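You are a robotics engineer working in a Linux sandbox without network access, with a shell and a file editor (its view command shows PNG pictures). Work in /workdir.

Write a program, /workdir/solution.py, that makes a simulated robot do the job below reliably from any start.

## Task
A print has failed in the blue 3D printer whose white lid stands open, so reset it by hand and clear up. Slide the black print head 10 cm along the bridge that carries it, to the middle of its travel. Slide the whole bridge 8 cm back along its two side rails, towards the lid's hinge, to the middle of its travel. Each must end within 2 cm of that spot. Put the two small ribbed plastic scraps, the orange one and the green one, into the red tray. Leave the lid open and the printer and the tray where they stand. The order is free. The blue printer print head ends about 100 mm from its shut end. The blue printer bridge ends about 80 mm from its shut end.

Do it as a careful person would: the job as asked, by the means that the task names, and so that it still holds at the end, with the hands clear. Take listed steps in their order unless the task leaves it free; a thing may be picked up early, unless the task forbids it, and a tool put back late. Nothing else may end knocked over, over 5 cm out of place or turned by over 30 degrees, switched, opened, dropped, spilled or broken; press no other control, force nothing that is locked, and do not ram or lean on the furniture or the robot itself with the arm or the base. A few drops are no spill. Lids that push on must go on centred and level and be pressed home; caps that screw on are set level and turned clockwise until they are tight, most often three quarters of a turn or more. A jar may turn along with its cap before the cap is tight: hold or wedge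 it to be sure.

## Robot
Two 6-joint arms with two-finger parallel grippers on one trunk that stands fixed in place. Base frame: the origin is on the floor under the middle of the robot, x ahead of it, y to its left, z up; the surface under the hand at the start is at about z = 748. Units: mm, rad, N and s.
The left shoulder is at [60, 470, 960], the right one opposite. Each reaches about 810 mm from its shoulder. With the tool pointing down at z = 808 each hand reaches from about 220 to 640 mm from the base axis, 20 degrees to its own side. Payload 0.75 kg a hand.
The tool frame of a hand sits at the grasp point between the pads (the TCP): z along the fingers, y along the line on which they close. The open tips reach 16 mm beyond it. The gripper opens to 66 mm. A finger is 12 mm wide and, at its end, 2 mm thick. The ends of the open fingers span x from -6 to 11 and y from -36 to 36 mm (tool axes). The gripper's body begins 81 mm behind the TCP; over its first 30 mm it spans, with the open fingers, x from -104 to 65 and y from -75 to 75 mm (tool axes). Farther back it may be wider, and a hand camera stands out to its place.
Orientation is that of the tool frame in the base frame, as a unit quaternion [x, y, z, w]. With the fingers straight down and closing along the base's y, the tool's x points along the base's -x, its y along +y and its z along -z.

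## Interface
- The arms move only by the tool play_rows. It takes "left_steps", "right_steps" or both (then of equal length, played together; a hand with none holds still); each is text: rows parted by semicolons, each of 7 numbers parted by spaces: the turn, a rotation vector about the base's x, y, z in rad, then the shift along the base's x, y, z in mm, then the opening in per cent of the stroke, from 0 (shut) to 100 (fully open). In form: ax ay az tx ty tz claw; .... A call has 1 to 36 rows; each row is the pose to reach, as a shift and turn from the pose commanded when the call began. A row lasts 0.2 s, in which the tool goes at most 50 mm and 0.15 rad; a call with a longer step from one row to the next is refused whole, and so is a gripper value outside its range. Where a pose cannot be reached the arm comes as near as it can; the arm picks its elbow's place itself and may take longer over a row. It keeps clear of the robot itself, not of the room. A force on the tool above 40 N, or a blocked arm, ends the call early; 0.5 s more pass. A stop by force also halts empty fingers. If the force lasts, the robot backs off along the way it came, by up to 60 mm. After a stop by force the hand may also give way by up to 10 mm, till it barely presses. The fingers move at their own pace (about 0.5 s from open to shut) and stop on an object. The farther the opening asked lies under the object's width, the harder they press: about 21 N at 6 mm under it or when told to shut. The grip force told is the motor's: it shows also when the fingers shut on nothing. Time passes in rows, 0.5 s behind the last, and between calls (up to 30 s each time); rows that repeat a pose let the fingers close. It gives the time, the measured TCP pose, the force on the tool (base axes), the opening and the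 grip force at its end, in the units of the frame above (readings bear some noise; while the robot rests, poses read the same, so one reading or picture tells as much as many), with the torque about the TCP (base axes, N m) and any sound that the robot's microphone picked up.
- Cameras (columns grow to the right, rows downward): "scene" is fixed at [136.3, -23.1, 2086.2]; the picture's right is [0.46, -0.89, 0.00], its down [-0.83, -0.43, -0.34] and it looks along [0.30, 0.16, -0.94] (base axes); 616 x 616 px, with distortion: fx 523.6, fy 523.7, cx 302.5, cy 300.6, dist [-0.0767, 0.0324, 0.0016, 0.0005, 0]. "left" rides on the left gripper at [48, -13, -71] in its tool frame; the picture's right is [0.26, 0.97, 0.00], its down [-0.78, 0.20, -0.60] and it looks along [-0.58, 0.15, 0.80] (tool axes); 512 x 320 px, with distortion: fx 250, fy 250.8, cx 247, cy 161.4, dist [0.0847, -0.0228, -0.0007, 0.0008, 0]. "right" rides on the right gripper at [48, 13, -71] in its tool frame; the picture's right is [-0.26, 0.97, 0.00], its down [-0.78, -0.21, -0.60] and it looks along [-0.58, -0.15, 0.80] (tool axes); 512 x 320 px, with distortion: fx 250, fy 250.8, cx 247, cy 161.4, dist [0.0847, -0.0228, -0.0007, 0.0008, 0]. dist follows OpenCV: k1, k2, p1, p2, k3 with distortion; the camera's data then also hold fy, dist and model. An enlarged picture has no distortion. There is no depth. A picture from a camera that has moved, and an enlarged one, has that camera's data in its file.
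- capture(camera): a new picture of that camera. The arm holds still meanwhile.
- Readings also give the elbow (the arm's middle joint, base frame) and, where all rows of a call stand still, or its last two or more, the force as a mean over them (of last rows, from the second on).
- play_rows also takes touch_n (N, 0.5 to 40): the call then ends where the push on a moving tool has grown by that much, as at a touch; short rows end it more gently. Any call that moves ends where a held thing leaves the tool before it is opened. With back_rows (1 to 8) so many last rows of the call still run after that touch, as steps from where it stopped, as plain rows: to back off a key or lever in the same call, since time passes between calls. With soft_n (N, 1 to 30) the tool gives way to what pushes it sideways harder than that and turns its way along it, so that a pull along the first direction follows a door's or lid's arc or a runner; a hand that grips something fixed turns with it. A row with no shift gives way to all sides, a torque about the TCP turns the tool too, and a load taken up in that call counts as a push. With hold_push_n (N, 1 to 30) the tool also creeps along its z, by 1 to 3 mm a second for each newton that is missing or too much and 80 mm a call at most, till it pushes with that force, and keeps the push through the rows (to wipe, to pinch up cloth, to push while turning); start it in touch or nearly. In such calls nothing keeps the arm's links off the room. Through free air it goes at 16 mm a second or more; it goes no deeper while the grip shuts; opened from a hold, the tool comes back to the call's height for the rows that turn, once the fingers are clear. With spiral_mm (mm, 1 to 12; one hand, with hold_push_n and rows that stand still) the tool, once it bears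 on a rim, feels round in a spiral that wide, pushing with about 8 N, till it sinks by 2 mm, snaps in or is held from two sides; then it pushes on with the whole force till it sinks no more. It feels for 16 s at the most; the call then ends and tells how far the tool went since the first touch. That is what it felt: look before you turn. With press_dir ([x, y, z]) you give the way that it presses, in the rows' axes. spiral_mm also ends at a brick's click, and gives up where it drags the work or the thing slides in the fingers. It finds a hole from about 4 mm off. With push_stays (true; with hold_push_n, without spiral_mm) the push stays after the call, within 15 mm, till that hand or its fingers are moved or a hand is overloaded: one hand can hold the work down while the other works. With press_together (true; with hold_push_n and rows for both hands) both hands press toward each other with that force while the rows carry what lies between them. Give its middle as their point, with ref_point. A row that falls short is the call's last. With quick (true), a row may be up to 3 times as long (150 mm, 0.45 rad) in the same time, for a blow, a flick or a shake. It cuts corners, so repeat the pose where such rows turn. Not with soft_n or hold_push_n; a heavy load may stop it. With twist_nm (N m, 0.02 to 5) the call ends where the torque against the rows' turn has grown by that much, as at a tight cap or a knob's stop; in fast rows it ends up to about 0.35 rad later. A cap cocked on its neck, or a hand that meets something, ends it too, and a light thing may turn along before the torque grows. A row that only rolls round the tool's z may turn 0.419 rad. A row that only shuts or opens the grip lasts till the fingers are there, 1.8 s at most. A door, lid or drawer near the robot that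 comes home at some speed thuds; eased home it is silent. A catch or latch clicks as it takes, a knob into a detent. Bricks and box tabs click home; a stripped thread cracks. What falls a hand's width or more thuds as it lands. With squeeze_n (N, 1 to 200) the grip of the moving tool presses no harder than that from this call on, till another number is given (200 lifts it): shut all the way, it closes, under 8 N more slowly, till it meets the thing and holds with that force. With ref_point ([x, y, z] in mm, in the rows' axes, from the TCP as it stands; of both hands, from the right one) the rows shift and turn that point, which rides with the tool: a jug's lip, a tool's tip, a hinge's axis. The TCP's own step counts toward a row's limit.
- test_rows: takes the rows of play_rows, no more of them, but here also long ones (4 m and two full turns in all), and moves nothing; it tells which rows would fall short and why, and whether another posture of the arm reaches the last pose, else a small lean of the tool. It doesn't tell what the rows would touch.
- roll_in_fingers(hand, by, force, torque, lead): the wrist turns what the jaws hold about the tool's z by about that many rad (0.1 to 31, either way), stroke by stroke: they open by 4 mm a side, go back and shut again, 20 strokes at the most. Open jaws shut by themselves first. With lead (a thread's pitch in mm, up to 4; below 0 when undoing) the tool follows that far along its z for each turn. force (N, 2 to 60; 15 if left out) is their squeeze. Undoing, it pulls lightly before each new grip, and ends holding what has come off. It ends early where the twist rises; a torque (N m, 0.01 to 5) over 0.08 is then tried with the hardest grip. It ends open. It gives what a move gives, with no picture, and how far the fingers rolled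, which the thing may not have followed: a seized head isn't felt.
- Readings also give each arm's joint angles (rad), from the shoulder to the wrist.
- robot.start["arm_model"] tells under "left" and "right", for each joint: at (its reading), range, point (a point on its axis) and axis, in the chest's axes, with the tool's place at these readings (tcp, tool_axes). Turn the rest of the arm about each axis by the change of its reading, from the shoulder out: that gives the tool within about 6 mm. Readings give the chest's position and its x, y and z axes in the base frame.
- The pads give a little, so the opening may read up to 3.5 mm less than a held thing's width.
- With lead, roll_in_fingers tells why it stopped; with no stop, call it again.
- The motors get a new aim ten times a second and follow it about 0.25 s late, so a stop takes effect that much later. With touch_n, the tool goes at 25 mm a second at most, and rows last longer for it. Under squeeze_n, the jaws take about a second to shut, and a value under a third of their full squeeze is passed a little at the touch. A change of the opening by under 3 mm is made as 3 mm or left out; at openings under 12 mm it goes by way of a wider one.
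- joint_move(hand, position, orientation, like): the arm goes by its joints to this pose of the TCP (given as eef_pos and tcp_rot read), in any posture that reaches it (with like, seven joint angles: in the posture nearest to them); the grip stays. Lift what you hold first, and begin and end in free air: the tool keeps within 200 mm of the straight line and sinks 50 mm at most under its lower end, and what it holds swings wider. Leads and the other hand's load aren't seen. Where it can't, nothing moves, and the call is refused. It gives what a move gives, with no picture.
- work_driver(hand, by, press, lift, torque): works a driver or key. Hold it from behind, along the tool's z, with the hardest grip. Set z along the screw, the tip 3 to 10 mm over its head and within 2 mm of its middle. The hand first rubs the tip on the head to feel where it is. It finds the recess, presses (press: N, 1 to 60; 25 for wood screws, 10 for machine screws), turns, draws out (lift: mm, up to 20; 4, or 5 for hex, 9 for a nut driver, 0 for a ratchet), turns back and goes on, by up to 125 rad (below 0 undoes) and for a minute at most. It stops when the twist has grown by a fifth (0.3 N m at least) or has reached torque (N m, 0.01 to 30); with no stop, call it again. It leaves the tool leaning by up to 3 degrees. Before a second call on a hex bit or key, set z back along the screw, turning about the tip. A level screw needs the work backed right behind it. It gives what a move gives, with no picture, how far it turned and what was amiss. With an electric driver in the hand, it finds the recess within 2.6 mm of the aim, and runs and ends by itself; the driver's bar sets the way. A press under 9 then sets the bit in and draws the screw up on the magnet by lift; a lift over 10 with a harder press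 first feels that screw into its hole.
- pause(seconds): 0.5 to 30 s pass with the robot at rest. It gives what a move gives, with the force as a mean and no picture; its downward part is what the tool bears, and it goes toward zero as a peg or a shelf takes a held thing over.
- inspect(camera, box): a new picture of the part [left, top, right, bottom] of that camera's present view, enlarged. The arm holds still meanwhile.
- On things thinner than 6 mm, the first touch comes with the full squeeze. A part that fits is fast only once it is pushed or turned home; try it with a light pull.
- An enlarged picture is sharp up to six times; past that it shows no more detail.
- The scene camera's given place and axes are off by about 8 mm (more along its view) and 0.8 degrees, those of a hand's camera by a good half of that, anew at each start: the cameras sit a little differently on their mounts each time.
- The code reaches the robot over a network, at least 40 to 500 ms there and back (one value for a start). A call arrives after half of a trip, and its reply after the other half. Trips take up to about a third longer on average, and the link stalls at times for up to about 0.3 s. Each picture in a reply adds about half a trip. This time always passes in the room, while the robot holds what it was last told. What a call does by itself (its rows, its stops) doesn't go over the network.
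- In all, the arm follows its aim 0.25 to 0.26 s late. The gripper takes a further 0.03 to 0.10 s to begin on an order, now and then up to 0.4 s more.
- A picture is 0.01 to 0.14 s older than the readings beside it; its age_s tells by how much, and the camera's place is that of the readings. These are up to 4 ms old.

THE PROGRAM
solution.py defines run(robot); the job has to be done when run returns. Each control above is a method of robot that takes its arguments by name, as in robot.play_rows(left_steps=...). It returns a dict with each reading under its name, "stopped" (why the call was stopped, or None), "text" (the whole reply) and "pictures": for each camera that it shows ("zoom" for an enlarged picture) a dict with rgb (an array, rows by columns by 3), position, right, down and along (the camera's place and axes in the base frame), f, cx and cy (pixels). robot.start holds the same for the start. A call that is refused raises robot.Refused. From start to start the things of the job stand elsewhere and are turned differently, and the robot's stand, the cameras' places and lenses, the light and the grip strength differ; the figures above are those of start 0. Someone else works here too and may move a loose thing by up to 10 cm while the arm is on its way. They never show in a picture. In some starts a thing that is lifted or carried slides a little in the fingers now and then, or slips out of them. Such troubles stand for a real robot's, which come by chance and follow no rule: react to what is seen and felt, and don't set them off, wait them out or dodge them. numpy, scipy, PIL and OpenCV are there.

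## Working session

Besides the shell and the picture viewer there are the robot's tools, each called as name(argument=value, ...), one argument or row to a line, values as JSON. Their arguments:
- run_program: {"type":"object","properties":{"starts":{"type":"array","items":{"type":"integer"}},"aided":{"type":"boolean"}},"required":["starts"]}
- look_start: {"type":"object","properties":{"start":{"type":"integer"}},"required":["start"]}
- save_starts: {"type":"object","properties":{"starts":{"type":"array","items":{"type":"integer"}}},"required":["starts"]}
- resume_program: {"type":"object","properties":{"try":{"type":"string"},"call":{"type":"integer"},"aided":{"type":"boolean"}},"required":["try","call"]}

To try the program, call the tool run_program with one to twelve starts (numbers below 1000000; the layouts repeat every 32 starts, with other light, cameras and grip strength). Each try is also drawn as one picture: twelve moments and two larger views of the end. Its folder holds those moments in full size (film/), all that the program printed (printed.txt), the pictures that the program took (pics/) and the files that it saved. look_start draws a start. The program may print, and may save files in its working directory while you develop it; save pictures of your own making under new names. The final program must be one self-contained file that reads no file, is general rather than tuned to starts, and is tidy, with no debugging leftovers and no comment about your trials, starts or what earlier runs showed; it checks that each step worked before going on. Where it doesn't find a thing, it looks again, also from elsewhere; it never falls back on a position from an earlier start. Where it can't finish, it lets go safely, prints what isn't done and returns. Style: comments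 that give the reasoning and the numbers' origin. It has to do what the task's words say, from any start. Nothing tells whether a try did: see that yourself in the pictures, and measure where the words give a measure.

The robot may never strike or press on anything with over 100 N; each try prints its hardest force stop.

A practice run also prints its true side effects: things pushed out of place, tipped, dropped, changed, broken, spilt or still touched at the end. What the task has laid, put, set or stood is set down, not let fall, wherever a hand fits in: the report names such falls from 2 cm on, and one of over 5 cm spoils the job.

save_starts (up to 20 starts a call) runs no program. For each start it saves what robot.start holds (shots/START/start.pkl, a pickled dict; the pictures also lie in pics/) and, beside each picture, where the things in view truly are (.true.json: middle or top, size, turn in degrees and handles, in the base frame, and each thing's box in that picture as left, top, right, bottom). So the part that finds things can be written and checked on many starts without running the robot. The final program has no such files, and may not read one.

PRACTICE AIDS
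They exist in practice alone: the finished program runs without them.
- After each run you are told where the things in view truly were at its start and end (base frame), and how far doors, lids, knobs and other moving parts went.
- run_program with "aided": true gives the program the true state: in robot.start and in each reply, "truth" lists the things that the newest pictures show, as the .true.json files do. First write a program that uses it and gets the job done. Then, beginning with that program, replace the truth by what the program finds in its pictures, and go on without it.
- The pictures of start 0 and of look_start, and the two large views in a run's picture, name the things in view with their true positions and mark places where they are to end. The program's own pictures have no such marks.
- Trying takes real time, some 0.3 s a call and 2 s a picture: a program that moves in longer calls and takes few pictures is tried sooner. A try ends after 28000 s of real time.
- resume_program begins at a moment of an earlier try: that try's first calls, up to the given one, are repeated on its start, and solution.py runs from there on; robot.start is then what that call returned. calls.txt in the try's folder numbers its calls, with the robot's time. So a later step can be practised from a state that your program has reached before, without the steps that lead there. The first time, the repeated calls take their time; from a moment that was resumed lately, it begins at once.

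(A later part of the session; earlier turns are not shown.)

View /workdir/view/a.png

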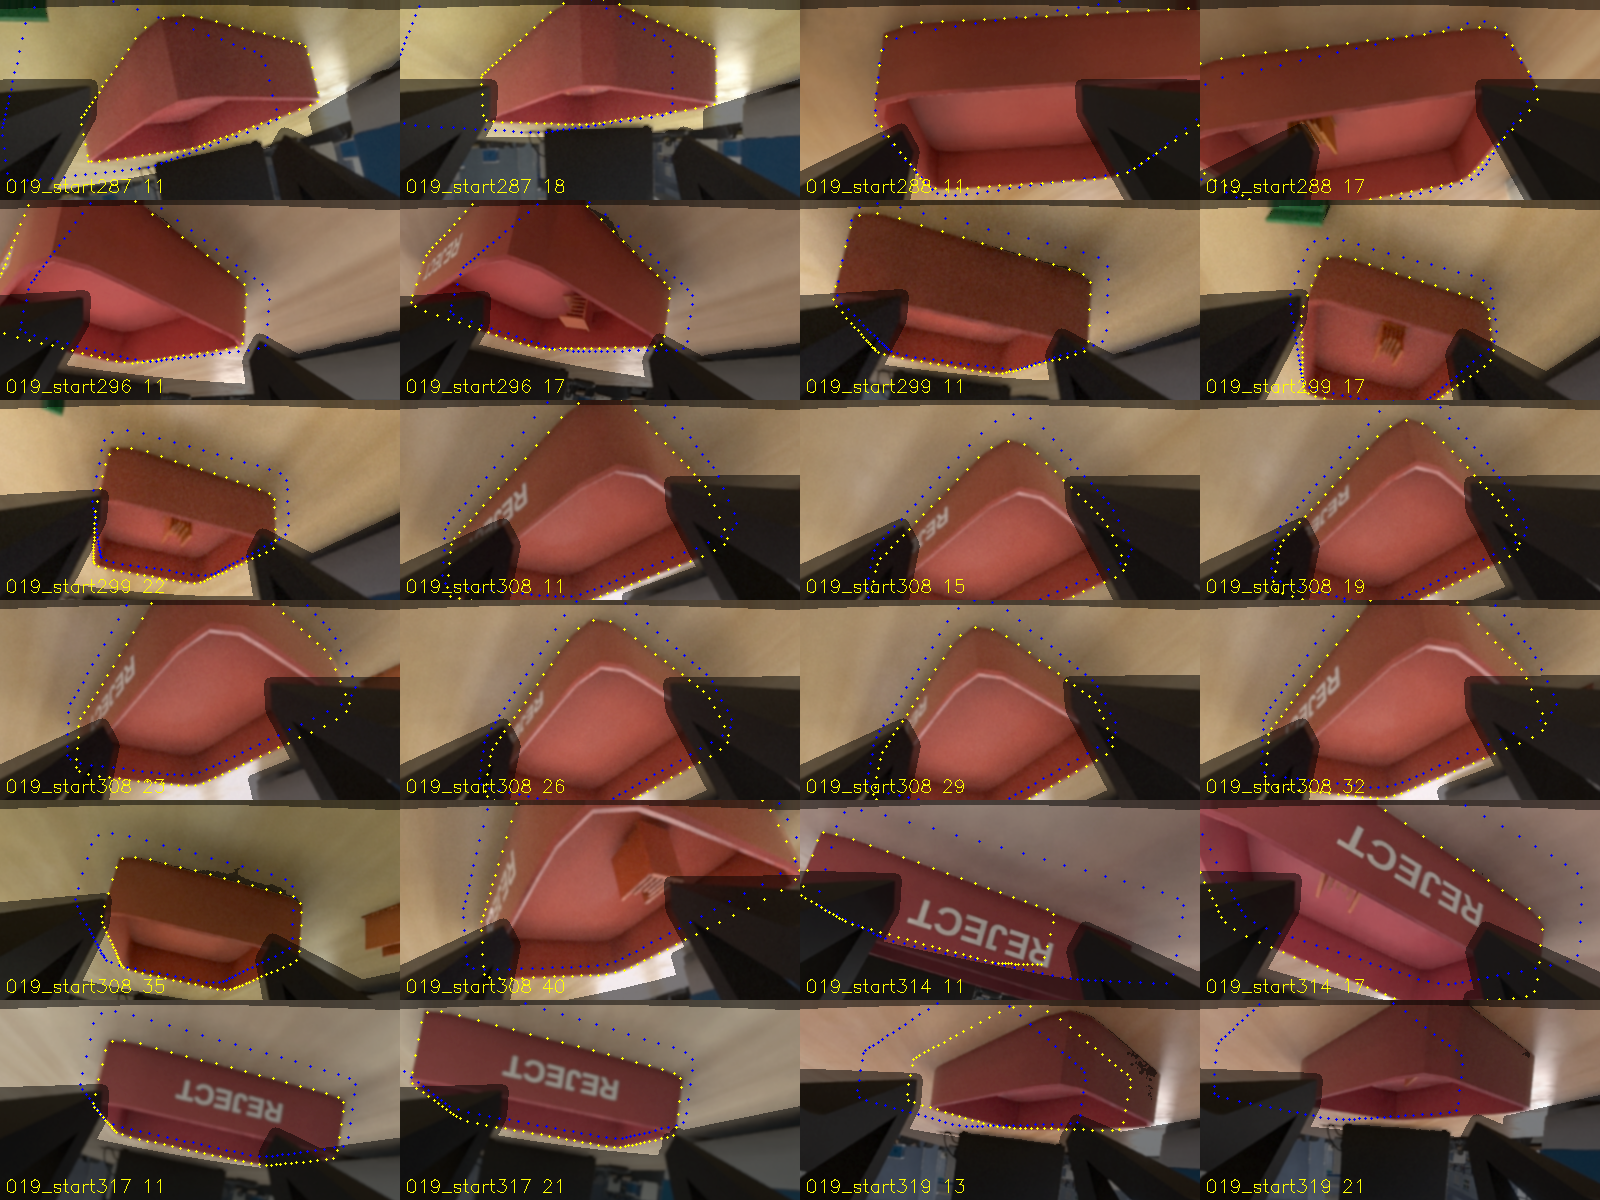

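```bash
cd /workdir && wc -l src/*.py && cat src/p1.py src/p2.py
```

```text
  162 src/p1.py
  346 src/p2.py
  292 src/p3.py
  456 src/p4.py
 1256 total
"""Reset the blue printer by hand and put the two scraps into the red tray.

The scene camera tells roughly where things stand. Its place and the arms' readings are both
off by more than a grip allows, so the hand's own camera guides each last approach and checks
each result. Arm paths are planned against a model of the printer, its lid and the tray.
Units are mm, rad and N.
"""
import collections
import contextlib
import copy
import itertools

import cv2
import numpy as np
from scipy.spatial.transform import Rotation

UP = np.array([0.0, 0.0, 1.0])


class Trouble(Exception):
    """A step cannot be done, or did not work."""


def turn(axis, angle):
    """Rotation matrix about base axis 0, 1 or 2; an array of angles gives a stack."""
    angle = np.asarray(angle, float)
    i, j = (axis + 1) % 3, (axis + 2) % 3
    matrix = np.zeros(angle.shape + (3, 3))
    matrix[..., axis, axis] = 1
    matrix[..., i, i] = matrix[..., j, j] = np.cos(angle)
    matrix[..., j, i], matrix[..., i, j] = np.sin(angle), -np.sin(angle)
    return matrix


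def from_rotvec(vector):
    return Rotation.from_rotvec(vector).as_matrix()


def to_rotvec(matrix):
    return Rotation.from_matrix(matrix).as_rotvec()


def angle_between(axes, other):
    return np.arccos(np.clip((np.sum(axes * other, (-2, -1)) - 1) / 2, -1, 1))


def length(vector):
    return np.linalg.norm(vector, axis=-1)


def grid(*values):
    """Every combination of the given values, one to a row."""
    return np.array(list(itertools.product(*values)), float)


def box_corners(low, high):
    return grid(*zip(low, high))


def cheapest(cost, low, high):
    """The least cost and its values between low and high, by random trials round the best."""
    random = np.random.default_rng(0)
    tries = random.uniform(low, high, (6000, len(low)))
    for spread in np.geomspace(0.12, 0.02, 6):
        leaders = tries[np.argsort(cost(tries))[:20]]
        nudges = random.normal(0, spread, (30, *leaders.shape)) * np.subtract(high, low)
        tries = np.vstack([leaders, *np.clip(leaders + nudges, low, high)])
    costs = cost(tries)
    return costs.min(), tries[np.argmin(costs)]


# ---------------------------------------------------------------------------------------------
# The things. Sizes were measured in enlarged pictures. The printer's frame lies on the table
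# under its middle: x runs along the bridge away from the robot, y from the hinge to the door.

TABLE_Z = 748.0                     # given, to within about 1 cm


class Place:
    """Where an upright thing stands (x, y, z of its foot, and yaw), with the covariance."""

    def __init__(self, pose, spread=(30.0, 30.0, 7.0, 0.1)):
        self.pose = np.array(pose, float)
        self.covariance = np.diag(np.square(spread))

    @property
    def foot(self):
        return self.pose[:3]

    @property
    def yaw(self):
        return self.pose[3]

    @property
    def axes(self):
        return turn(2, self.yaw)

    def set_height(self, z):
        """Takes in a height felt to 1 mm, and what follows from it along the lines of sight."""
        gain = self.covariance[2] / (self.covariance[2, 2] + 1.0)
        self.pose = self.pose + gain * (z - self.pose[2])
        self.covariance = self.covariance - np.outer(gain, self.covariance[2])

    def to_base(self, points):
        return np.asarray(points, float) @ self.axes.T + self.foot

    def to_local(self, points):
        return (np.asarray(points, float) - self.foot) @ self.axes


class Prism:
    """An upright box with rounded corners."""

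    def __init__(self, size, radius, low, high):
        self.half, self.low, self.high = np.array(size) / 2, low, high
        angles = np.radians(np.add.outer([0, 90, 180, 270], [0, 30, 60, 90]))
        centres = np.array([[1, 1], [-1, 1], [-1, -1], [1, -1]]) * (self.half - radius)
        arcs = radius * np.stack([np.cos(angles), np.sin(angles)], -1)
        ring = (centres[:, None] + arcs).reshape(-1, 2)
        self.bottom, self.top = (np.c_[ring, np.full(len(ring), z)] for z in (low, high))
        self.corners = np.vstack([self.bottom, self.top])

    def outline(self, eye, spacing):
        """Points on the edges that bound the prism as seen from eye, and the edges' directions."""
        n = len(self.top)
        normals = np.cross(np.roll(self.top, -1, 0) - self.top, UP)
        facing = np.sum(normals * (eye - self.top), 1) > 0
        edges = []
        for i in range(n):
            if facing[i] != (eye[2] > self.high):
                edges.append((self.top[i], self.top[(i + 1) % n]))
            if facing[i]:
                edges.append((self.bottom[i], self.bottom[(i + 1) % n]))
            if facing[i] != facing[i - 1]:
                edges.append((self.bottom[i], self.top[i]))
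        return sample_edges(edges, spacing)


def sample_edges(edges, spacing):
    points, directions = [], []
    for start, end in np.asarray(edges, float):
        count = max(1, round(length(end - start) / spacing))
        points.extend(start + np.outer((np.arange(count) + 0.5) / count, end - start))
        directions.extend([(end - start) / length(end - start)] * count)
    return np.array(points), np.array(directions)


PRINTER = Prism((436.0, 316.0), 20.0, 66.0, 360.0)      # the blue housing over its white base
POST = np.array([-198.0, 138.0, 360.0])                 # the flat top of its nearest corner post
LID_HINGE = np.array([0.0, -162.0, 361.0])
LID_AXES = turn(0, np.radians(100))                     # it stands open by 100 degrees
LID_BOX = (-222.0, 0.0, 0.0), (222.0, 335.0, 42.0)      # from the hinge, in the lid's axes
LID_CORNERS = box_corners(*LID_BOX) @ LID_AXES.T + LID_HINGE

HEAD_GOAL = np.array([35.0, 11.5])      # the head's middle with both slides at mid travel
HEAD_TRAVEL = np.array([100.0, 80.0])   # from there to the slides' ends, as the task says
HEAD_TOP = 348.0                        # the head is 40 mm square and reaches down to 303
TUBE = grid(range(-70, 121, 10), (-23, -21, -19), [340])    # white; y from the head's middle

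TRAY = Prism((179.0, 140.0), 20.0, 0.0, 40.0)
TRAY_FLOOR = 4.0                        # also the thickness of its walls
SCRAP_SIZE = np.array([32.0, 22.0, 15.0])   # varies by some percent


# ---------------------------------------------------------------------------------------------
# Seeing

# One open finger in tool axes, y counted outwards from its pad: a wedge that widens backwards.
FINGER = np.array([[-2, 0.3, 17], [8.5, 0.3, 17], [12.7, 10.9, -5], [-13.6, 3.2, -18],
                   [30, 6, -52], [26, 30, -52], [-25, 6, -52], [-25, 28, -52]])
FULL_OPENING, FULL_SQUEEZE = 66.0, 200


class View:
    """An undistorted picture, its camera, and how far that camera may be from its given pose."""

    def __init__(self, picture, pivot=None, shift=np.zeros(3)):
        self.eye = np.array(picture["position"], float) + shift
        axes = np.column_stack([picture[name] for name in ("right", "down", "along")])
        self.axes = Rotation.from_matrix(axes).as_matrix()
        self.focal = np.array([picture["f"], picture.get("fy", picture["f"])], float)
        self.centre = np.array([picture["cx"], picture["cy"]], float)
        # Given errors: the scene camera's about itself, a hand's about its TCP (the pivot).
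        self.pivot = self.eye if pivot is None else pivot
        self.spread = np.repeat([8.0, 0.011] if pivot is None else [5.0, 0.06], 3)
        rgb = np.asarray(picture["rgb"], np.float32)
        self.clear = np.ones(rgb.shape[:2], bool)       # pixels that show the room
        if picture.get("dist") is not None:
            lens = np.diag([*self.focal, 1.0])
            lens[:2, 2] = self.centre
            maps = cv2.initUndistortRectifyMap(lens, np.array(picture["dist"], float), None, lens,
                                               rgb.shape[1::-1], cv2.CV_32FC1)
            self.clear = cv2.remap(np.uint8(self.clear), *maps, cv2.INTER_NEAREST) > 0
            rgb = cv2.remap(rgb, *maps, cv2.INTER_LINEAR, borderMode=cv2.BORDER_REPLICATE)
        self.rgb = cv2.GaussianBlur(rgb, (0, 0), 0.7)
        # Log ratios of the channels ignore brightness; the 8 calms the grain of dark pixels.
        logs = np.log(self.rgb + 8)
        self.redness, self.yellowness = logs[..., 0] - logs[..., 1], logs[..., 1] - logs[..., 2]
        # The housing's blue is over 2.7 times its red; tinted greys stay under 1.6 times.
        self.blue = (self.redness + self.yellowness < -0.6) & (self.yellowness < -0.15)

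    def moved(self, change):
        """This view with the camera shifted by change[:3] and turned by change[3:]."""
        view, rotation = copy.copy(self), from_rotvec(change[3:])
        view.pivot = self.pivot + change[:3]
        view.eye = view.pivot + rotation @ (self.eye - self.pivot)
        view.axes, view.change = rotation @ self.axes, change
        return view

    def depth(self, points):
        return (points - self.eye) @ self.axes[:, 2]

    def project(self, points):
        """Pixels of points; those behind the camera land far outside the picture."""
        local = (points - self.eye) @ self.axes
        return self.centre + self.focal * local[..., :2] / np.maximum(local[..., 2:], 3.0)

    def on_level(self, pixels, z):
        """Where the pixels' rays meet the level z; very far off if they never do."""
        flat = (np.asarray(pixels, float) - self.centre) / self.focal
        rays = flat @ self.axes[:, :2].T + self.axes[:, 2]
        return self.eye + rays * (z - self.eye[2]) / np.minimum(rays[..., 2:], -1e-3)

    def cover(self, points, grow=0):
        """Mask of the convex body with these corners, grown by some pixels."""
        depth = self.depth(points) - 10
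        front, back = depth > 0, depth <= 0
        mask = np.zeros(self.clear.shape, np.uint8)
        if front.any():
            # Cut the body just before the lens, or corners behind it would project wrongly.
            share = (depth[front, None] / (depth[front, None] - depth[back]))[..., None]
            cuts = points[front, None] * (1 - share) + points[back] * share
            pixels = self.project(np.vstack([points[front], cuts.reshape(-1, 3)]))
            hull = cv2.convexHull(np.int32(np.round(pixels)))
            cv2.fillConvexPoly(mask, hull, 1)
            if grow:
                cv2.polylines(mask, [hull], True, 1, 2 * int(grow))
        return mask > 0


def lookup(image, pixels):
    """Interpolated values of an image at an array of pixels; 0 outside it."""
    places = np.float32(pixels).reshape(len(pixels), -1, 2)
    values = cv2.remap(np.float32(image), places, None, cv2.INTER_LINEAR)
    return values.reshape(pixels.shape[:-1] + image.shape[2:])


def edge_normals(view, points, directions, inside):
    """Pixels of edge points, and unit normals in the picture that point away from inside."""
    pixels = view.project(points)
    normals = (view.project(points + directions) - pixels)[..., ::-1] * [1, -1]
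    inwards = view.project(points + 0.01 * (inside - points)) - pixels
    normals *= -np.sign(np.sum(normals * inwards, -1, keepdims=True))
    return pixels, normals / (length(normals)[..., None] + 1e-9)


def find_edges(view, mask, seen, pixels, normals, reach):
    """Along each normal, where the mask ends for good. Gives offsets and which were found."""
    inner, outer = 3, 12
    steps = np.arange(-reach - inner, reach + outer + 1)
    lines = pixels[:, None] + steps[:, None] * normals[:, None]
    windows = [np.lib.stride_tricks.sliding_window_view(lookup(image, lines), inner + outer + 1, 1)
               for image in (mask & seen, seen)]
    outside = windows[0][..., inner + 1:]
    contrast = (windows[0][..., :inner].mean(-1)
                - 0.5 * outside[..., :inner].mean(-1) - 0.5 * outside.mean(-1))
    contrast *= windows[1][..., :2 * inner + 1].min(-1) > 0.99
    offsets = np.arange(-reach, reach + 1)
    best = np.argmax(contrast - 0.15 * np.abs(offsets) / reach, 1)
    found = contrast[np.arange(len(best)), best] > 0.6
    # A mask's border depends on its threshold; halfway between the two colours does not.
    across = offsets[best, None] + np.arange(-inner, inner + 1)
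    colours = lookup(view.rgb, pixels[:, None] + across[..., None] * normals[:, None])
    change = colours[:, :1] - colours[:, -1:]
    share = np.sum((colours - colours[:, -1:]) * change, -1) / (np.sum(change ** 2, -1) + 1e-6)
    return across[:, 0] - 0.5 + np.clip(share, 0, 1).sum(1), found


def fit_outline(view, prism, place, mask, seen):
    """Lays a prism's outline on the border of its mask, by moving both the thing and the camera,
    each as far as it is uncertain. Gives the better place and view, or None for a poor fit."""
    prior = np.zeros((10, 10))
    prior[:4, :4], prior[4:, 4:] = np.linalg.inv(place.covariance), np.diag(view.spread ** -2.0)
    middle = prism.corners.mean(0)
    distance = length(place.to_base(middle) - view.eye)
    doubt = np.hypot(np.sqrt(place.covariance[0, 0]), view.spread[0]) / distance
    widest = int(np.clip(2.2 * view.focal[0] * np.hypot(doubt, view.spread[3]), 12, 60))
    change = np.zeros(10)

    def state(values):
        return Place(place.pose + values[:4]), view.moved(values[4:])

    for reach in (widest, widest // 2, widest // 4 + 2, 5, 4):
        at, camera = state(change)
        points, directions = prism.outline(at.to_local(camera.eye), 6 * distance / view.focal[0])
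        if not len(points):
            return None
        pixels, normals = edge_normals(camera, at.to_base(points), directions @ at.axes.T,
                                       at.to_base(middle))
        ahead = camera.depth(at.to_base(points)) > 20
        offsets, found = find_edges(camera, mask, seen, pixels, normals, reach)
        found &= ahead
        if found.sum() < 12:
            return None
        expected = np.sum(ahead & (lookup(seen, pixels) > 0.99))
        targets = pixels + offsets[:, None] * normals

        def misses(values):
            at, camera = state(values)
            return np.sum((camera.project(at.to_base(points)) - targets) * normals, 1)[found]

        # Stray matches lose their weight step by step. Neighbouring points share their errors,
        # so each counts as uncertain by 2 px.
        for scale in np.geomspace(reach / 2, 1.2, 6):
            miss = misses(change)
            slopes = np.column_stack([misses(change + d) - miss for d in 1e-4 * np.eye(10)]) / 1e-4
            weighted = slopes.T / (1 + (miss / scale) ** 2) / 2.0 ** 2
            information = weighted @ slopes + prior
            change = change - np.linalg.solve(information, weighted @ miss + prior @ change)
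    agreeing = np.sum(np.abs(misses(change)) < 2.0)
    if agreeing < max(12, 0.4 * expected) or change @ prior @ change > 6.0 ** 2:
        return None
    at, camera = state(change)
    at.covariance = np.linalg.inv(information)[:4, :4]
    return at, camera


def best_cover(views, gains, prism, guesses):
    """The pose near one of the guesses at which the prism covers the most gain in the views."""
    def gain(pose):
        corners = Place(pose).to_base(prism.corners)
        return sum(image[view.cover(corners)].sum() for view, image in zip(views, gains))

    def climb(pose):
        best = gain(pose)
        for step in (24, 12, 6, 3):
            moves = np.diag([step, step, 0, step / length(prism.half)])[[0, 1, 3]]
            while True:
                tries = np.vstack([pose + moves, pose - moves])
                scores = [gain(other) for other in tries]
                if max(scores) <= best:
                    break
                best, pose = max(scores), tries[np.argmax(scores)]
        return best, pose

    leaders = sorted(np.array(guesses, float), key=gain)[-4:]
    return max(map(climb, leaders), key=lambda result: result[0])[1]


def fit_printer(view, printer):
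    seen = view.clear & ~view.cover(printer.to_base(LID_CORNERS))
    return fit_outline(view, PRINTER, printer, view.blue, seen)


def find_printer(views):
    """Searches the space before the robot for the outline that holds all the blue and little
    else. Dark things may stand in front of it, so they hardly count against it. The first view
    is the scene camera's; the hands are much nearer, so their pixels count less."""
    gains = [np.where(view.blue, 1.0, np.where(view.rgb.max(-1) > 60, -0.3, -0.03)) * view.clear
             * (1.0 if view is views[0] else 0.2) for view in views]
    guesses = itertools.product(range(400, 801, 80), range(-80, 801, 80), [TABLE_Z], [0.0])
    return Place(best_cover(views, gains, PRINTER, list(guesses)))


def find_head(view, printer, expected, least_fit):
    """The print head's middle in the printer's frame, or None: where its body is black, the
    space beside it is not, and the bridge's white tube runs behind it."""
    # Black parts have less red than 0.8 of the housing's blue, the tube has more. Widening the
    # bright parts keeps the striped grille behind the head from counting as black.
    bright = np.clip((view.rgb[..., 0] / np.median(view.rgb[view.blue, 2]) - 0.8) / 0.45, 0, 1)
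    colourless = ~view.blue & (view.yellowness < 0.4)
    white, black = colourless * bright, colourless * (1 - cv2.dilate(bright, np.ones((3, 3))))
    spots = grid(range(-61, 146, 2), range(-75, 104, 2), [0])

    def share(image, points, along=1):
        pixels = view.project(printer.to_base((spots * [along, 1, 1])[:, None] + points))
        return lookup(view.clear * (image - 0.5), pixels).mean(1) + 0.5

    body = np.vstack([grid((-16, -5, 5, 16), (-16, -8, 8, 16), [HEAD_TOP]),
                      grid([-19], (-12, -5, 5, 16), (336, 342)),
                      grid([-15], (-14, -8, 0, 8), (308, 318))])
    beside = np.vstack([grid((-16, 0, 16), (24, 28), [HEAD_TOP]),
                        grid((24, 28), (-18, 12, 18), [HEAD_TOP + 2]),
                        grid((-26, -22), (-18, -3, 12, 18), [298])])
    fit = (share(black, body) - 0.7 * share(black, beside)
           + 0.5 * (share(white, TUBE, 0) - share(white, TUBE - [0, 8, 0], 0)))
    # The black block at the bridge's near end looks much alike, so far spots must fit better.
    best = np.argmax(fit - np.maximum(0, length(spots[:, :2] - expected) - 30) / 600)
    weights = np.maximum(0, fit - fit[best] + 0.1) * (length(spots - spots[best]) < 25)
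    print('HEAD', weights @ spots[:, :2] / weights.sum() * [-1, 1] + [135, 68.5], 'fit %.2f' % fit[best], 'second %.2f' % fit[length(spots - spots[best]) > 25].max())  #DEV
    return weights @ spots[:, :2] / weights.sum() if fit[best] > least_fit else None


def table_colours(view, printer):
    """Masks of the table behind the printer: where it can be seen, is red or orange, is green."""
    rows, columns = np.indices(view.clear.shape)
    spots = printer.to_local(view.on_level(np.stack([columns, rows], -1), printer.foot[2] + 15))
    seen = view.clear & (length(spots[..., :2] - [50, -450]) < 520)     # all that an arm reaches
    for corners in (PRINTER.corners * [1, 1, 1.2] - 72 * UP, LID_CORNERS):
        seen &= ~view.cover(printer.to_base(corners), 2)
    wood = seen & (spots[..., 0] > -220) & (view.redness > 0) & (view.redness < 0.55)
    # The tray and the orange scrap are redder than the wood by at least 0.45 and 0.35.
    wood_redness = np.median(view.redness[wood]) if wood.sum() > 200 else 0.3
    red = view.redness > max(wood_redness + 0.27, 0.42)
    green = (view.redness < -0.22) & (view.yellowness > 0.1)
    seen &= red | green | (view.rgb.max(-1) > 50)       # the robot's black arms hide the rest
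    return seen, red & seen, green & seen


def blobs(mask):
    """The pixels (column, row) of each connected patch of a mask, the largest first."""
    count, labels, stats, _ = cv2.connectedComponentsWithStats(np.uint8(mask))
    areas = stats[:, cv2.CC_STAT_AREA]
    order = [i for i in np.argsort(-areas) if i and areas[i] >= 12][:12]
    return [np.argwhere(labels == i)[:, ::-1] for i in order]


def find_tray(view, printer):
    """The tray's place and the view as corrected by it, or None."""
    seen, red, _ = table_colours(view, printer)
    for pixels in blobs(red)[:1]:
        middle = view.on_level(pixels.mean(0), printer.foot[2] + 20) - 20 * UP
        guesses = [[*(middle + [x, y, 0]), yaw] for x in (-40, 0, 40) for y in (-40, 0, 40)
                   for yaw in np.arange(0, np.pi, np.pi / 8)]
        tray = Place(best_cover([view], [2.0 * red - seen], TRAY, guesses), (20, 20, 4, 0.2))
        # A scrap would fill under a twentieth of the tray's outline.
        if len(pixels) > 0.12 * view.cover(tray.to_base(TRAY.corners)).sum():
            return fit_outline(view, TRAY, tray, red, seen)
    return None


class Scrap(Place):
    """A scrap as a box on one of its faces; size is along its own x and y, and upwards."""

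    def __init__(self, pose, size, scale, misfit):
        super().__init__(pose)
        self.size, self.scale, self.misfit = size, scale, misfit


def fit_scrap(view, pixels, level):
    """The box on this level whose outline is most like the patch's, by width in 24 directions."""
    directions = turn(2, np.arange(24) * np.pi / 12)[:, :2, 0]
    extent = np.max(pixels @ directions.T, 0) + 0.5
    fits = []
    # A scrap mostly lies on a broad face, so another one has to fit clearly better.
    for face, handicap in (([0, 1, 2], 1.0), ([0, 2, 1], 1.5), ([1, 2, 0], 2.0)):
        size = SCRAP_SIZE[face]
        middle = view.on_level(pixels.mean(0), level + size[2] / 2)
        for yaw in np.radians(np.arange(0, 180, 4)):
            corners = middle + box_corners(-size / 2, size / 2) @ turn(2, yaw).T
            model = np.max((view.project(corners) - view.project(middle)) @ directions.T, 0)
            terms = np.c_[directions, model]
            *pixel, scale = solution = np.linalg.lstsq(terms, extent, rcond=None)[0]
            misfit = handicap * np.std(terms @ solution - extent) / (scale * model.mean())
            foot = view.on_level(pixel, middle[2]) - size[2] / 2 * UP
            fits.append(Scrap([*foot, yaw], size, scale, misfit))
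    return min(fits, key=lambda scrap: scrap.misfit + 0.05 * abs(np.log(scrap.scale)))


def in_tray(tray, point):
    return tray is not None and bool(np.all(np.abs(tray.to_local(point)[:2]) < TRAY.half))


def find_scrap(view, printer, tray, colour):
    """The scrap of this colour on the table or in the tray, or None."""
    _, red, green = table_colours(view, printer)
    mask = green if colour == "green" else red
    if tray is not None and colour == "orange":
        # Within the tray's patch only the hue tells the scrap: from red to yellow, it is 0.1 on.
        hue = (view.rgb[..., 1] - view.rgb[..., 2]) / (np.ptp(view.rgb, axis=-1) + 1)
        on_tray = red & view.cover(tray.to_base(TRAY.corners))
        for pixels in blobs(red):
            patch = pixels[:, 1], pixels[:, 0]
            if on_tray[patch].mean() > 0.3:
                mask[patch] = hue[patch] > np.median(hue[on_tray]) + 0.06
    mask = cv2.morphologyEx(np.uint8(mask), cv2.MORPH_CLOSE, np.ones((3, 3)))   # joins the ribs
    mask = cv2.morphologyEx(mask, cv2.MORPH_OPEN, np.ones((3, 3)))
    scraps = []
    for pixels in blobs(mask):
        inside = in_tray(tray, view.on_level(pixels.mean(0), printer.foot[2] + 12))
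        scrap = fit_scrap(view, pixels, printer.foot[2] + inside * TRAY_FLOOR)
        if 0.55 < scrap.scale < 1.4 and scrap.misfit < 0.15:
            scraps.append(scrap)
    return min(scraps, key=lambda scrap: 4 * scrap.misfit + abs(np.log(scrap.scale)), default=None)


def mount_error(view, position, axes, brightness):
    """How far a hand's camera sits from its given place, in tool axes: the shift that lays the
    outline of the open black fingertips on the edges in a brightness image."""
    points, directions = sample_edges(FINGER[[[0, 1], [1, 2], [0, 3]]], 2.0)

    def contrast(shifts):
        total = 0
        for side in (-1, 1):
            frame = (axes * [1, side, 1]).T
            tips = position + (points + [0, FULL_OPENING / 2, 0]) @ frame
            _, normals = edge_normals(view, tips, directions @ frame, tips.mean(0))
            pixels = view.project(tips - (shifts @ axes.T)[:, None])
            outside, inside = (lookup(brightness, pixels + gap * normals) for gap in (1.5, -1.5))
            total = total + np.tanh((outside - inside) / 50).mean(1) / 2
        return total - 0.0001 * length(shifts) ** 2

    # It is off by about 3 mm across its view and twice that along it.
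    best = np.zeros(3)
    for steps in (np.arange(-12, 12.1, 1.0), np.arange(-1.5, 1.6, 0.25)):
        shifts = best + grid(steps, steps, 2 * steps) @ view.axes.T @ axes
        best = shifts[np.argmax(contrast(shifts))]
    return best
```

```bash
cd /workdir && cat src/p3.py
```

```text
# ---------------------------------------------------------------------------------------------
# Moving

# Link lengths and the upper arm's kink, from the robot's arm model. The joint ranges are cut so
# that neither elbow nor wrist gets straight, and the arm does not fold onto itself.
UPPER_ARM, FOREARM, HAND, KINK = 305.9, 300.0, 199.7, 0.1956
JOINT_LOW = np.array([-2.2, -1.1, KINK + 0.34, -2.9, 0.2, -2.9])
JOINT_HIGH = np.array([2.2, 1.2, 2.65, 2.9, 2.17, 2.9])
FOLDED = np.array([-0.7, 1.9, 0.0, 1.94])       # joints 2 to 5 with the hand drawn in
FRICTION = np.array([2, 17, 6, 2, 4, 3]) / 1000     # the measured angles that it holds joints back

# The arm as balls. Finger and hand: x, y, z in tool axes and radius. Forearm: share and radius.
FINGER_BALLS = np.array([[3, 1, 12, 5], [2, 4, 0, 8], [2, 8, -17, 14],
                         [-10, 15, -45, 17], [14, 15, -45, 17]], float)
HAND_BALLS = np.array([[0, y, -87, 23] for y in (-58, -30, 0, 30, 58)]
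                      + [[52, 14, -80, 15], [-65, 0, -115, 30], [-95, 0, -115, 30]]
                      + [[0, 0, -120, 35], [0, 0, -160, 35], [0, 0, -200, 40]], float)
FOREARM_BALLS = np.array([[0, 52], [0.2, 30], [0.35, 26], [0.5, 26], [0.7, 45], [0.85, 35]])


def tool_axes(heading, tilt, lean=0.0, roll=0.0):
    """Fingers down, tilted towards the heading, leant to its side, rolled about themselves."""
    return turn(2, heading) @ turn(0, lean) @ turn(1, np.pi - np.asarray(tilt)) @ turn(2, roll)


class Room:
    """Boxes to keep clear of, each with the berth that it should be given."""

    def __init__(self):
        self.boxes, self.berths = [], []

    def add(self, low, high, berth, origin=np.zeros(3), axes=np.eye(3)):
        low, high = np.array(low, float), np.array(high, float)
        self.boxes.append((origin + axes @ (low + high) / 2, axes, (high - low) / 2))
        self.berths.append(berth)

    def freedom(self, centres, radii):
        """How far each set of balls is from each box, in berths; negative where they meet."""
        gaps = []
        for middle, axes, half in self.boxes:
            beyond = np.abs((centres - middle) @ axes) - half
            gap = length(np.maximum(beyond, 0)) + np.minimum(beyond.max(-1), 0) - radii
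            gaps.append(gap.min(-1))
        return np.stack(gaps, -1) / self.berths


def crowding(freedom):
    return np.sum(np.maximum(0, 1 - freedom) ** 3, -1)


class ArmModel:
    """Kinematics and shape of one arm. Postures are six joint angles; the methods take stacks."""

    def __init__(self, hand):
        self.hand, self.side = hand, 1.0 if hand == "left" else -1.0
        self.shoulder = np.array([60.0, 470.0 * self.side, 960.0])

    def heading(self, points):
        offsets = points - self.shoulder
        return np.arctan2(offsets[..., 1], offsets[..., 0])

    def forward(self, posture):
        """Elbow, wrist, TCP and tool axes."""
        q = np.moveaxis(posture, -1, 0)
        elbow = self.shoulder + UPPER_ARM * (turn(2, q[0]) @ turn(1, q[1] + KINK))[..., 2]
        forearm = turn(2, q[0]) @ turn(1, q[1] + q[2])
        wrist = elbow + FOREARM * forearm[..., 2]
        axes = forearm @ turn(2, q[3]) @ turn(1, q[4]) @ turn(2, q[5])
        return elbow, wrist, wrist + HAND * axes[..., 2], axes

    def inverse(self, position, axes):
        """The elbow-up posture for a pose, and its least angle to spare in any joint's range."""
        wrist = position - HAND * axes[..., 2] - self.shoulder
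        cosine = (length(wrist) ** 2 - UPPER_ARM ** 2 - FOREARM ** 2) / (2 * UPPER_ARM * FOREARM)
        bend = np.arccos(np.clip(cosine, -1, 1))
        swing = np.arctan2(wrist[..., 1], wrist[..., 0])
        slope = (np.arctan2(length(wrist[..., :2]), wrist[..., 2])
                 - np.arctan2(FOREARM * np.sin(bend), UPPER_ARM + FOREARM * np.cos(bend)))
        rest = turn(1, -slope - bend) @ turn(2, -swing) @ axes
        posture = np.stack([swing, slope - KINK, bend + KINK,
                            np.arctan2(rest[..., 1, 2], rest[..., 0, 2]),
                            np.arccos(np.clip(rest[..., 2, 2], -1, 1)),
                            np.arctan2(rest[..., 2, 1], -rest[..., 2, 0])], -1)
        return posture, np.minimum(posture - JOINT_LOW, JOINT_HIGH - posture).min(-1)

    def balls(self, posture, opening):
        elbow, wrist, position, axes = self.forward(posture)
        hand = np.vstack([FINGER_BALLS, FINGER_BALLS * [1, -1, 1, 1],
                          HAND_BALLS * [1, -self.side, 1, 1]])
        sides = np.repeat([1, -1, 0], [len(FINGER_BALLS), len(FINGER_BALLS), len(HAND_BALLS)])
        local = hand[:, :3] + np.multiply.outer(opening, np.outer(sides, [0, 0.5, 0]))
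        centres = [position[..., None, :] + local @ np.swapaxes(axes, -1, -2),
                   elbow[..., None, :] + FOREARM_BALLS[:, :1] * (wrist - elbow)[..., None, :]]
        return np.concatenate(centres, -2), np.r_[hand[:, 3], FOREARM_BALLS[:, 1]]

    def strain(self, room, positions, axes, opening):
        """A cost for each pose: 0 at ease, near 1 at the end of a joint's range or of the room,
        infinite beyond."""
        postures, spare = self.inverse(positions, axes)
        costs = np.where(spare > 0, np.maximum(0, 1 - spare / 0.3) ** 2, np.inf)
        opening = np.broadcast_to(opening, spare.shape)
        freedom = room.freedom(*self.balls(postures[spare > 0], opening[spare > 0]))
        costs[spare > 0] += np.where(freedom.min(-1) > 0, 2 * crowding(freedom), np.inf)
        return costs

    def straight(self, start, position, axes):
        """Postures along the straight way to a pose, or None if the joints cannot follow it."""
        _, _, here, here_axes = self.forward(start)
        shares = np.linspace(0, 1, 300)[:, None]
        postures, spare = self.inverse(
            here + shares * (position - here),
            from_rotvec(shares * to_rotvec(axes @ here_axes.T)) @ here_axes)
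        smooth = np.abs(np.diff(postures, axis=0)).max() < 0.05
        return postures if smooth and spare.min() > min(spare[0], 0) - 0.08 else None

    def plan(self, room, start, position, axes, opening):
        """Postures along a short way to a pose that keeps its distance. Where the straight way
        does not, three postures in between are improved by random trials."""
        def string(corners, count):
            shares = np.linspace(0, 4, 4 * count + 1)
            return np.maximum(0, 1 - np.abs(shares[:, None] - np.arange(5))) @ corners

        def cost(corners):
            postures = string(corners, 10)
            centres, radii = self.balls(postures, opening)
            steps = (length(np.diff(centres, axis=-3)).mean(-1)
                     + 50 * length(np.diff(postures, axis=-2)))
            crowded = crowding(room.freedom(centres, radii))
            return np.sum(steps * (1 + 15 * (crowded[..., 1:] + crowded[..., :-1])), -1)

        def keeps_off(postures, berths):
            """A way may come as near to a thing as its own ends must."""
            freedom = room.freedom(*self.balls(postures, opening))
            return np.all(freedom > np.minimum(berths, freedom[[0, -1]].min(0) - 0.1))

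        goal, spare = self.inverse(position, axes)
        if spare < -0.08:
            raise Trouble(f"the {self.hand} arm does not reach that far")
        postures = self.straight(start, position, axes)
        if postures is not None and keeps_off(postures, 0.7):
            return postures
        random = np.random.default_rng(0)
        direct = np.linspace(start, goal, 5)
        folded = direct[[0, 0, 2, 4, 4]]
        folded[1:4, 1:5] = FOLDED
        for boldness in (0.3, 0.6, 1.0):
            ways = []
            for corners in (direct, folded):
                for spread in np.geomspace(boldness, 0.03, 20):
                    tries = np.repeat(corners[None], 24, 0)
                    nudges = random.normal(0, spread, (23, 3, 6)) * (random.random((23, 3, 6)) < 0.4)
                    tries[1:, 1:4] = np.clip(tries[1:, 1:4] + nudges, JOINT_LOW, JOINT_HIGH)
                    corners = tries[np.argmin(cost(tries))]
                if keeps_off(string(corners, 60), 0.25):
                    ways.append(corners)
            if ways:
                return string(min(ways, key=cost), 150)
        raise Trouble(f"the {self.hand} arm has no free way")


class Arm(ArmModel):
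    """Drives one arm. Each joint is off its command by its sag, which is learnt from the
    readings, and by its friction against the way it turns. The commands lead by both."""

    def __init__(self, robot, hand):
        super().__init__(hand)
        self.robot = robot
        self.read(robot.start)
        self.aim, self.sag, self.claw = self.posture, np.zeros(6), 100.0
        self.mount, self.brightest = np.zeros(3), 0.0

    def read(self, reply):
        # The third of the seven readings is always 0, and the left arm mirrors the right.
        angles = np.delete(reply[f"{self.hand}_joint angles"], 2)
        self.posture = angles * [-self.side, 1, 1, -self.side, 1, -self.side]
        self.position = np.array(reply[f"{self.hand}_eef_pos"])
        self.axes = Rotation.from_quat(reply[f"{self.hand}_tcp_rot"]).as_matrix()
        self.width = reply[f"{self.hand}_grip_width"]

    def play(self, aims, **options):
        """Sends postures as rows, so few to a call that it turns by less than half a turn."""
        for part in np.array_split(aims, np.ceil(len(aims) / 22)):
            _, _, positions, axes = self.forward(np.vstack([self.aim, part]))
            rows = np.c_[to_rotvec(axes[1:] @ axes[0].T), positions[1:] - positions[0],
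                         np.full(len(part), self.claw)]
            steps = "; ".join(" ".join(f"{value:.4f}" for value in row) for row in rows)
            try:
                reply = self.robot.play_rows(**{f"{self.hand}_steps": steps}, **options)
            except self.robot.Refused as refusal:
                raise Trouble(str(refusal)) from refusal
            self.read(reply)
            if reply["stopped"]:
                self.aim = self.posture + self.sag      # a stop leaves the joints slack
                raise Trouble(reply["stopped"])
            self.aim = part[-1]

    def follow(self, postures, pace, free=True):
        """Goes along closely spaced postures at pace mm a row. Only free moves tell the sag."""
        aims, lead = [self.aim], self.aim - postures[0] - self.sag
        for posture, change in zip(postures[1:], np.diff(postures, axis=0)):
            lead += np.clip(FRICTION * np.sign(change) - lead, -4 * abs(change), 4 * abs(change))
            aims.append(posture + self.sag + lead)
        _, _, positions, axes = self.forward(np.array(aims))
        rows = np.cumsum(np.r_[0, np.maximum(length(np.diff(positions, axis=0)) / pace,
                                             angle_between(axes[1:], axes[:-1]) / 0.13)])
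        marks = np.linspace(0, rows[-1], int(rows[-1]) + 2)[1:]
        self.play(np.column_stack([np.interp(marks, rows, joint) for joint in np.transpose(aims)]))
        if free:
            # A joint that has only begun to turn back may be held anywhere within its friction.
            lag = self.aim - self.posture
            held = np.clip(lag - self.sag, -FRICTION, FRICTION)
            self.sag = lag - np.where(np.isclose(abs(lead), FRICTION), lead, held)

    def move(self, position, axes, pace=12.0, free=True):
        postures = self.straight(self.posture, position, axes)
        if postures is None:
            raise Trouble(f"the {self.hand} arm cannot go straight there")
        self.follow(postures, pace, free)

    def settle(self, position, axes, tolerance):
        """Moves straight to a pose in free air, again while the reading falls short of it."""
        for _ in range(3):
            if length(position - self.position) > tolerance:
                self.move(position, axes)

    def approach(self, position, axes, tolerance):
        """Settles without overshooting: the first half of the way tells the lags for the rest."""
        self.settle((self.position + position) / 2, axes, 10)
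        self.settle(position, axes, tolerance)

    def travel(self, room, position, axes, tolerance=15.0, pace=30.0):
        self.follow(self.plan(room, self.posture, position, axes, self.width), pace)
        self.settle(position, axes, tolerance)

    def drag(self, position):
        """Moves the TCP straight by tilting the hand about its closing line, while the elbow
        all but stands. Folding a stretched arm instead would add the friction of shoulder and
        elbow to a reading of some 30 N, and any load would then trip the force stop."""
        _, wrist, here, axes = self.forward(self.posture)
        tilts = np.linspace(-0.4, 0.8, 25)
        postures = []
        for share in np.linspace(0, 1, 200):
            point = here + share * (position - here)
            spans = length(point - HAND * (axes @ turn(1, tilts))[..., 2] - self.shoulder)
            tilt = np.interp(length(wrist - self.shoulder) + 2 * share ** 0.3, spans, tilts)
            postures.append(self.inverse(point, axes @ turn(1, tilt))[0])
        self.follow(np.array(postures), pace=8, free=False)

    def lower(self, position, axes, above, below):
        """Feels its way down in small steps, from so far above this pose to so far below it.
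        Gives the TCP's height where the hand comes to stand on something, or else None."""
        self.approach(position + above * UP, axes, 3)
        for depth in np.arange(3 - above, below + 1.5, 3):
            height = self.position[2]
            self.move(position - depth * UP, axes, pace=4, free=False)
            if height - self.position[2] < 1 and self.position[2] > position[2] - depth + 4:
                self.play(np.array([self.posture + self.sag]))      # rest there without pressing
                return height
        return None

    def withdraw(self, height=50.0):
        """Lifts the hand without stretching the arm any farther."""
        wrist = self.forward(self.posture)[1] - self.shoulder
        shrink = np.sqrt(length(wrist) ** 2 - (wrist[2] + height) ** 2) / length(wrist[:2])
        inwards = wrist * [1, 1, 0] * min(0.0, shrink - 1) if length(wrist) > 550 else 0.0
        self.settle(self.position + height * UP + inwards, self.axes, 8)

    def grip(self, opening, squeeze=FULL_SQUEEZE):
        """Moves the fingers, unless they are there. Under a light squeeze they take longer."""
        claw = float(np.clip(100 * opening / FULL_OPENING, 0, 100))
        if claw != self.claw or abs(opening - self.width) > 3:
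            self.claw = claw
            self.play(np.array([self.aim] * (2 if squeeze == FULL_SQUEEZE else 6)),
                      squeeze_n=squeeze)

    def view(self, picture):
        """The hand's picture with its camera's true place, and the fingers masked out."""
        if self.width > FULL_OPENING - 1:
            # Of all that the camera has shown, only the fingers were always dark and colourless.
            view = View(picture, self.position)
            self.brightest = np.maximum(self.brightest, 2 * view.rgb.max(-1) - 1.5 * view.rgb.min(-1))
            self.mount = mount_error(view, self.position, self.axes, self.brightest)
        view = View(picture, self.position, self.axes @ self.mount)
        for side in (-1, 1):
            finger = (FINGER + [0, self.width / 2, 0]) * [1, side, 1]
            view.clear &= ~view.cover(self.position + finger @ self.axes.T, 6)
        return view

    def look(self):
        return self.view(self.robot.capture(camera=self.hand)["pictures"][self.hand])
```

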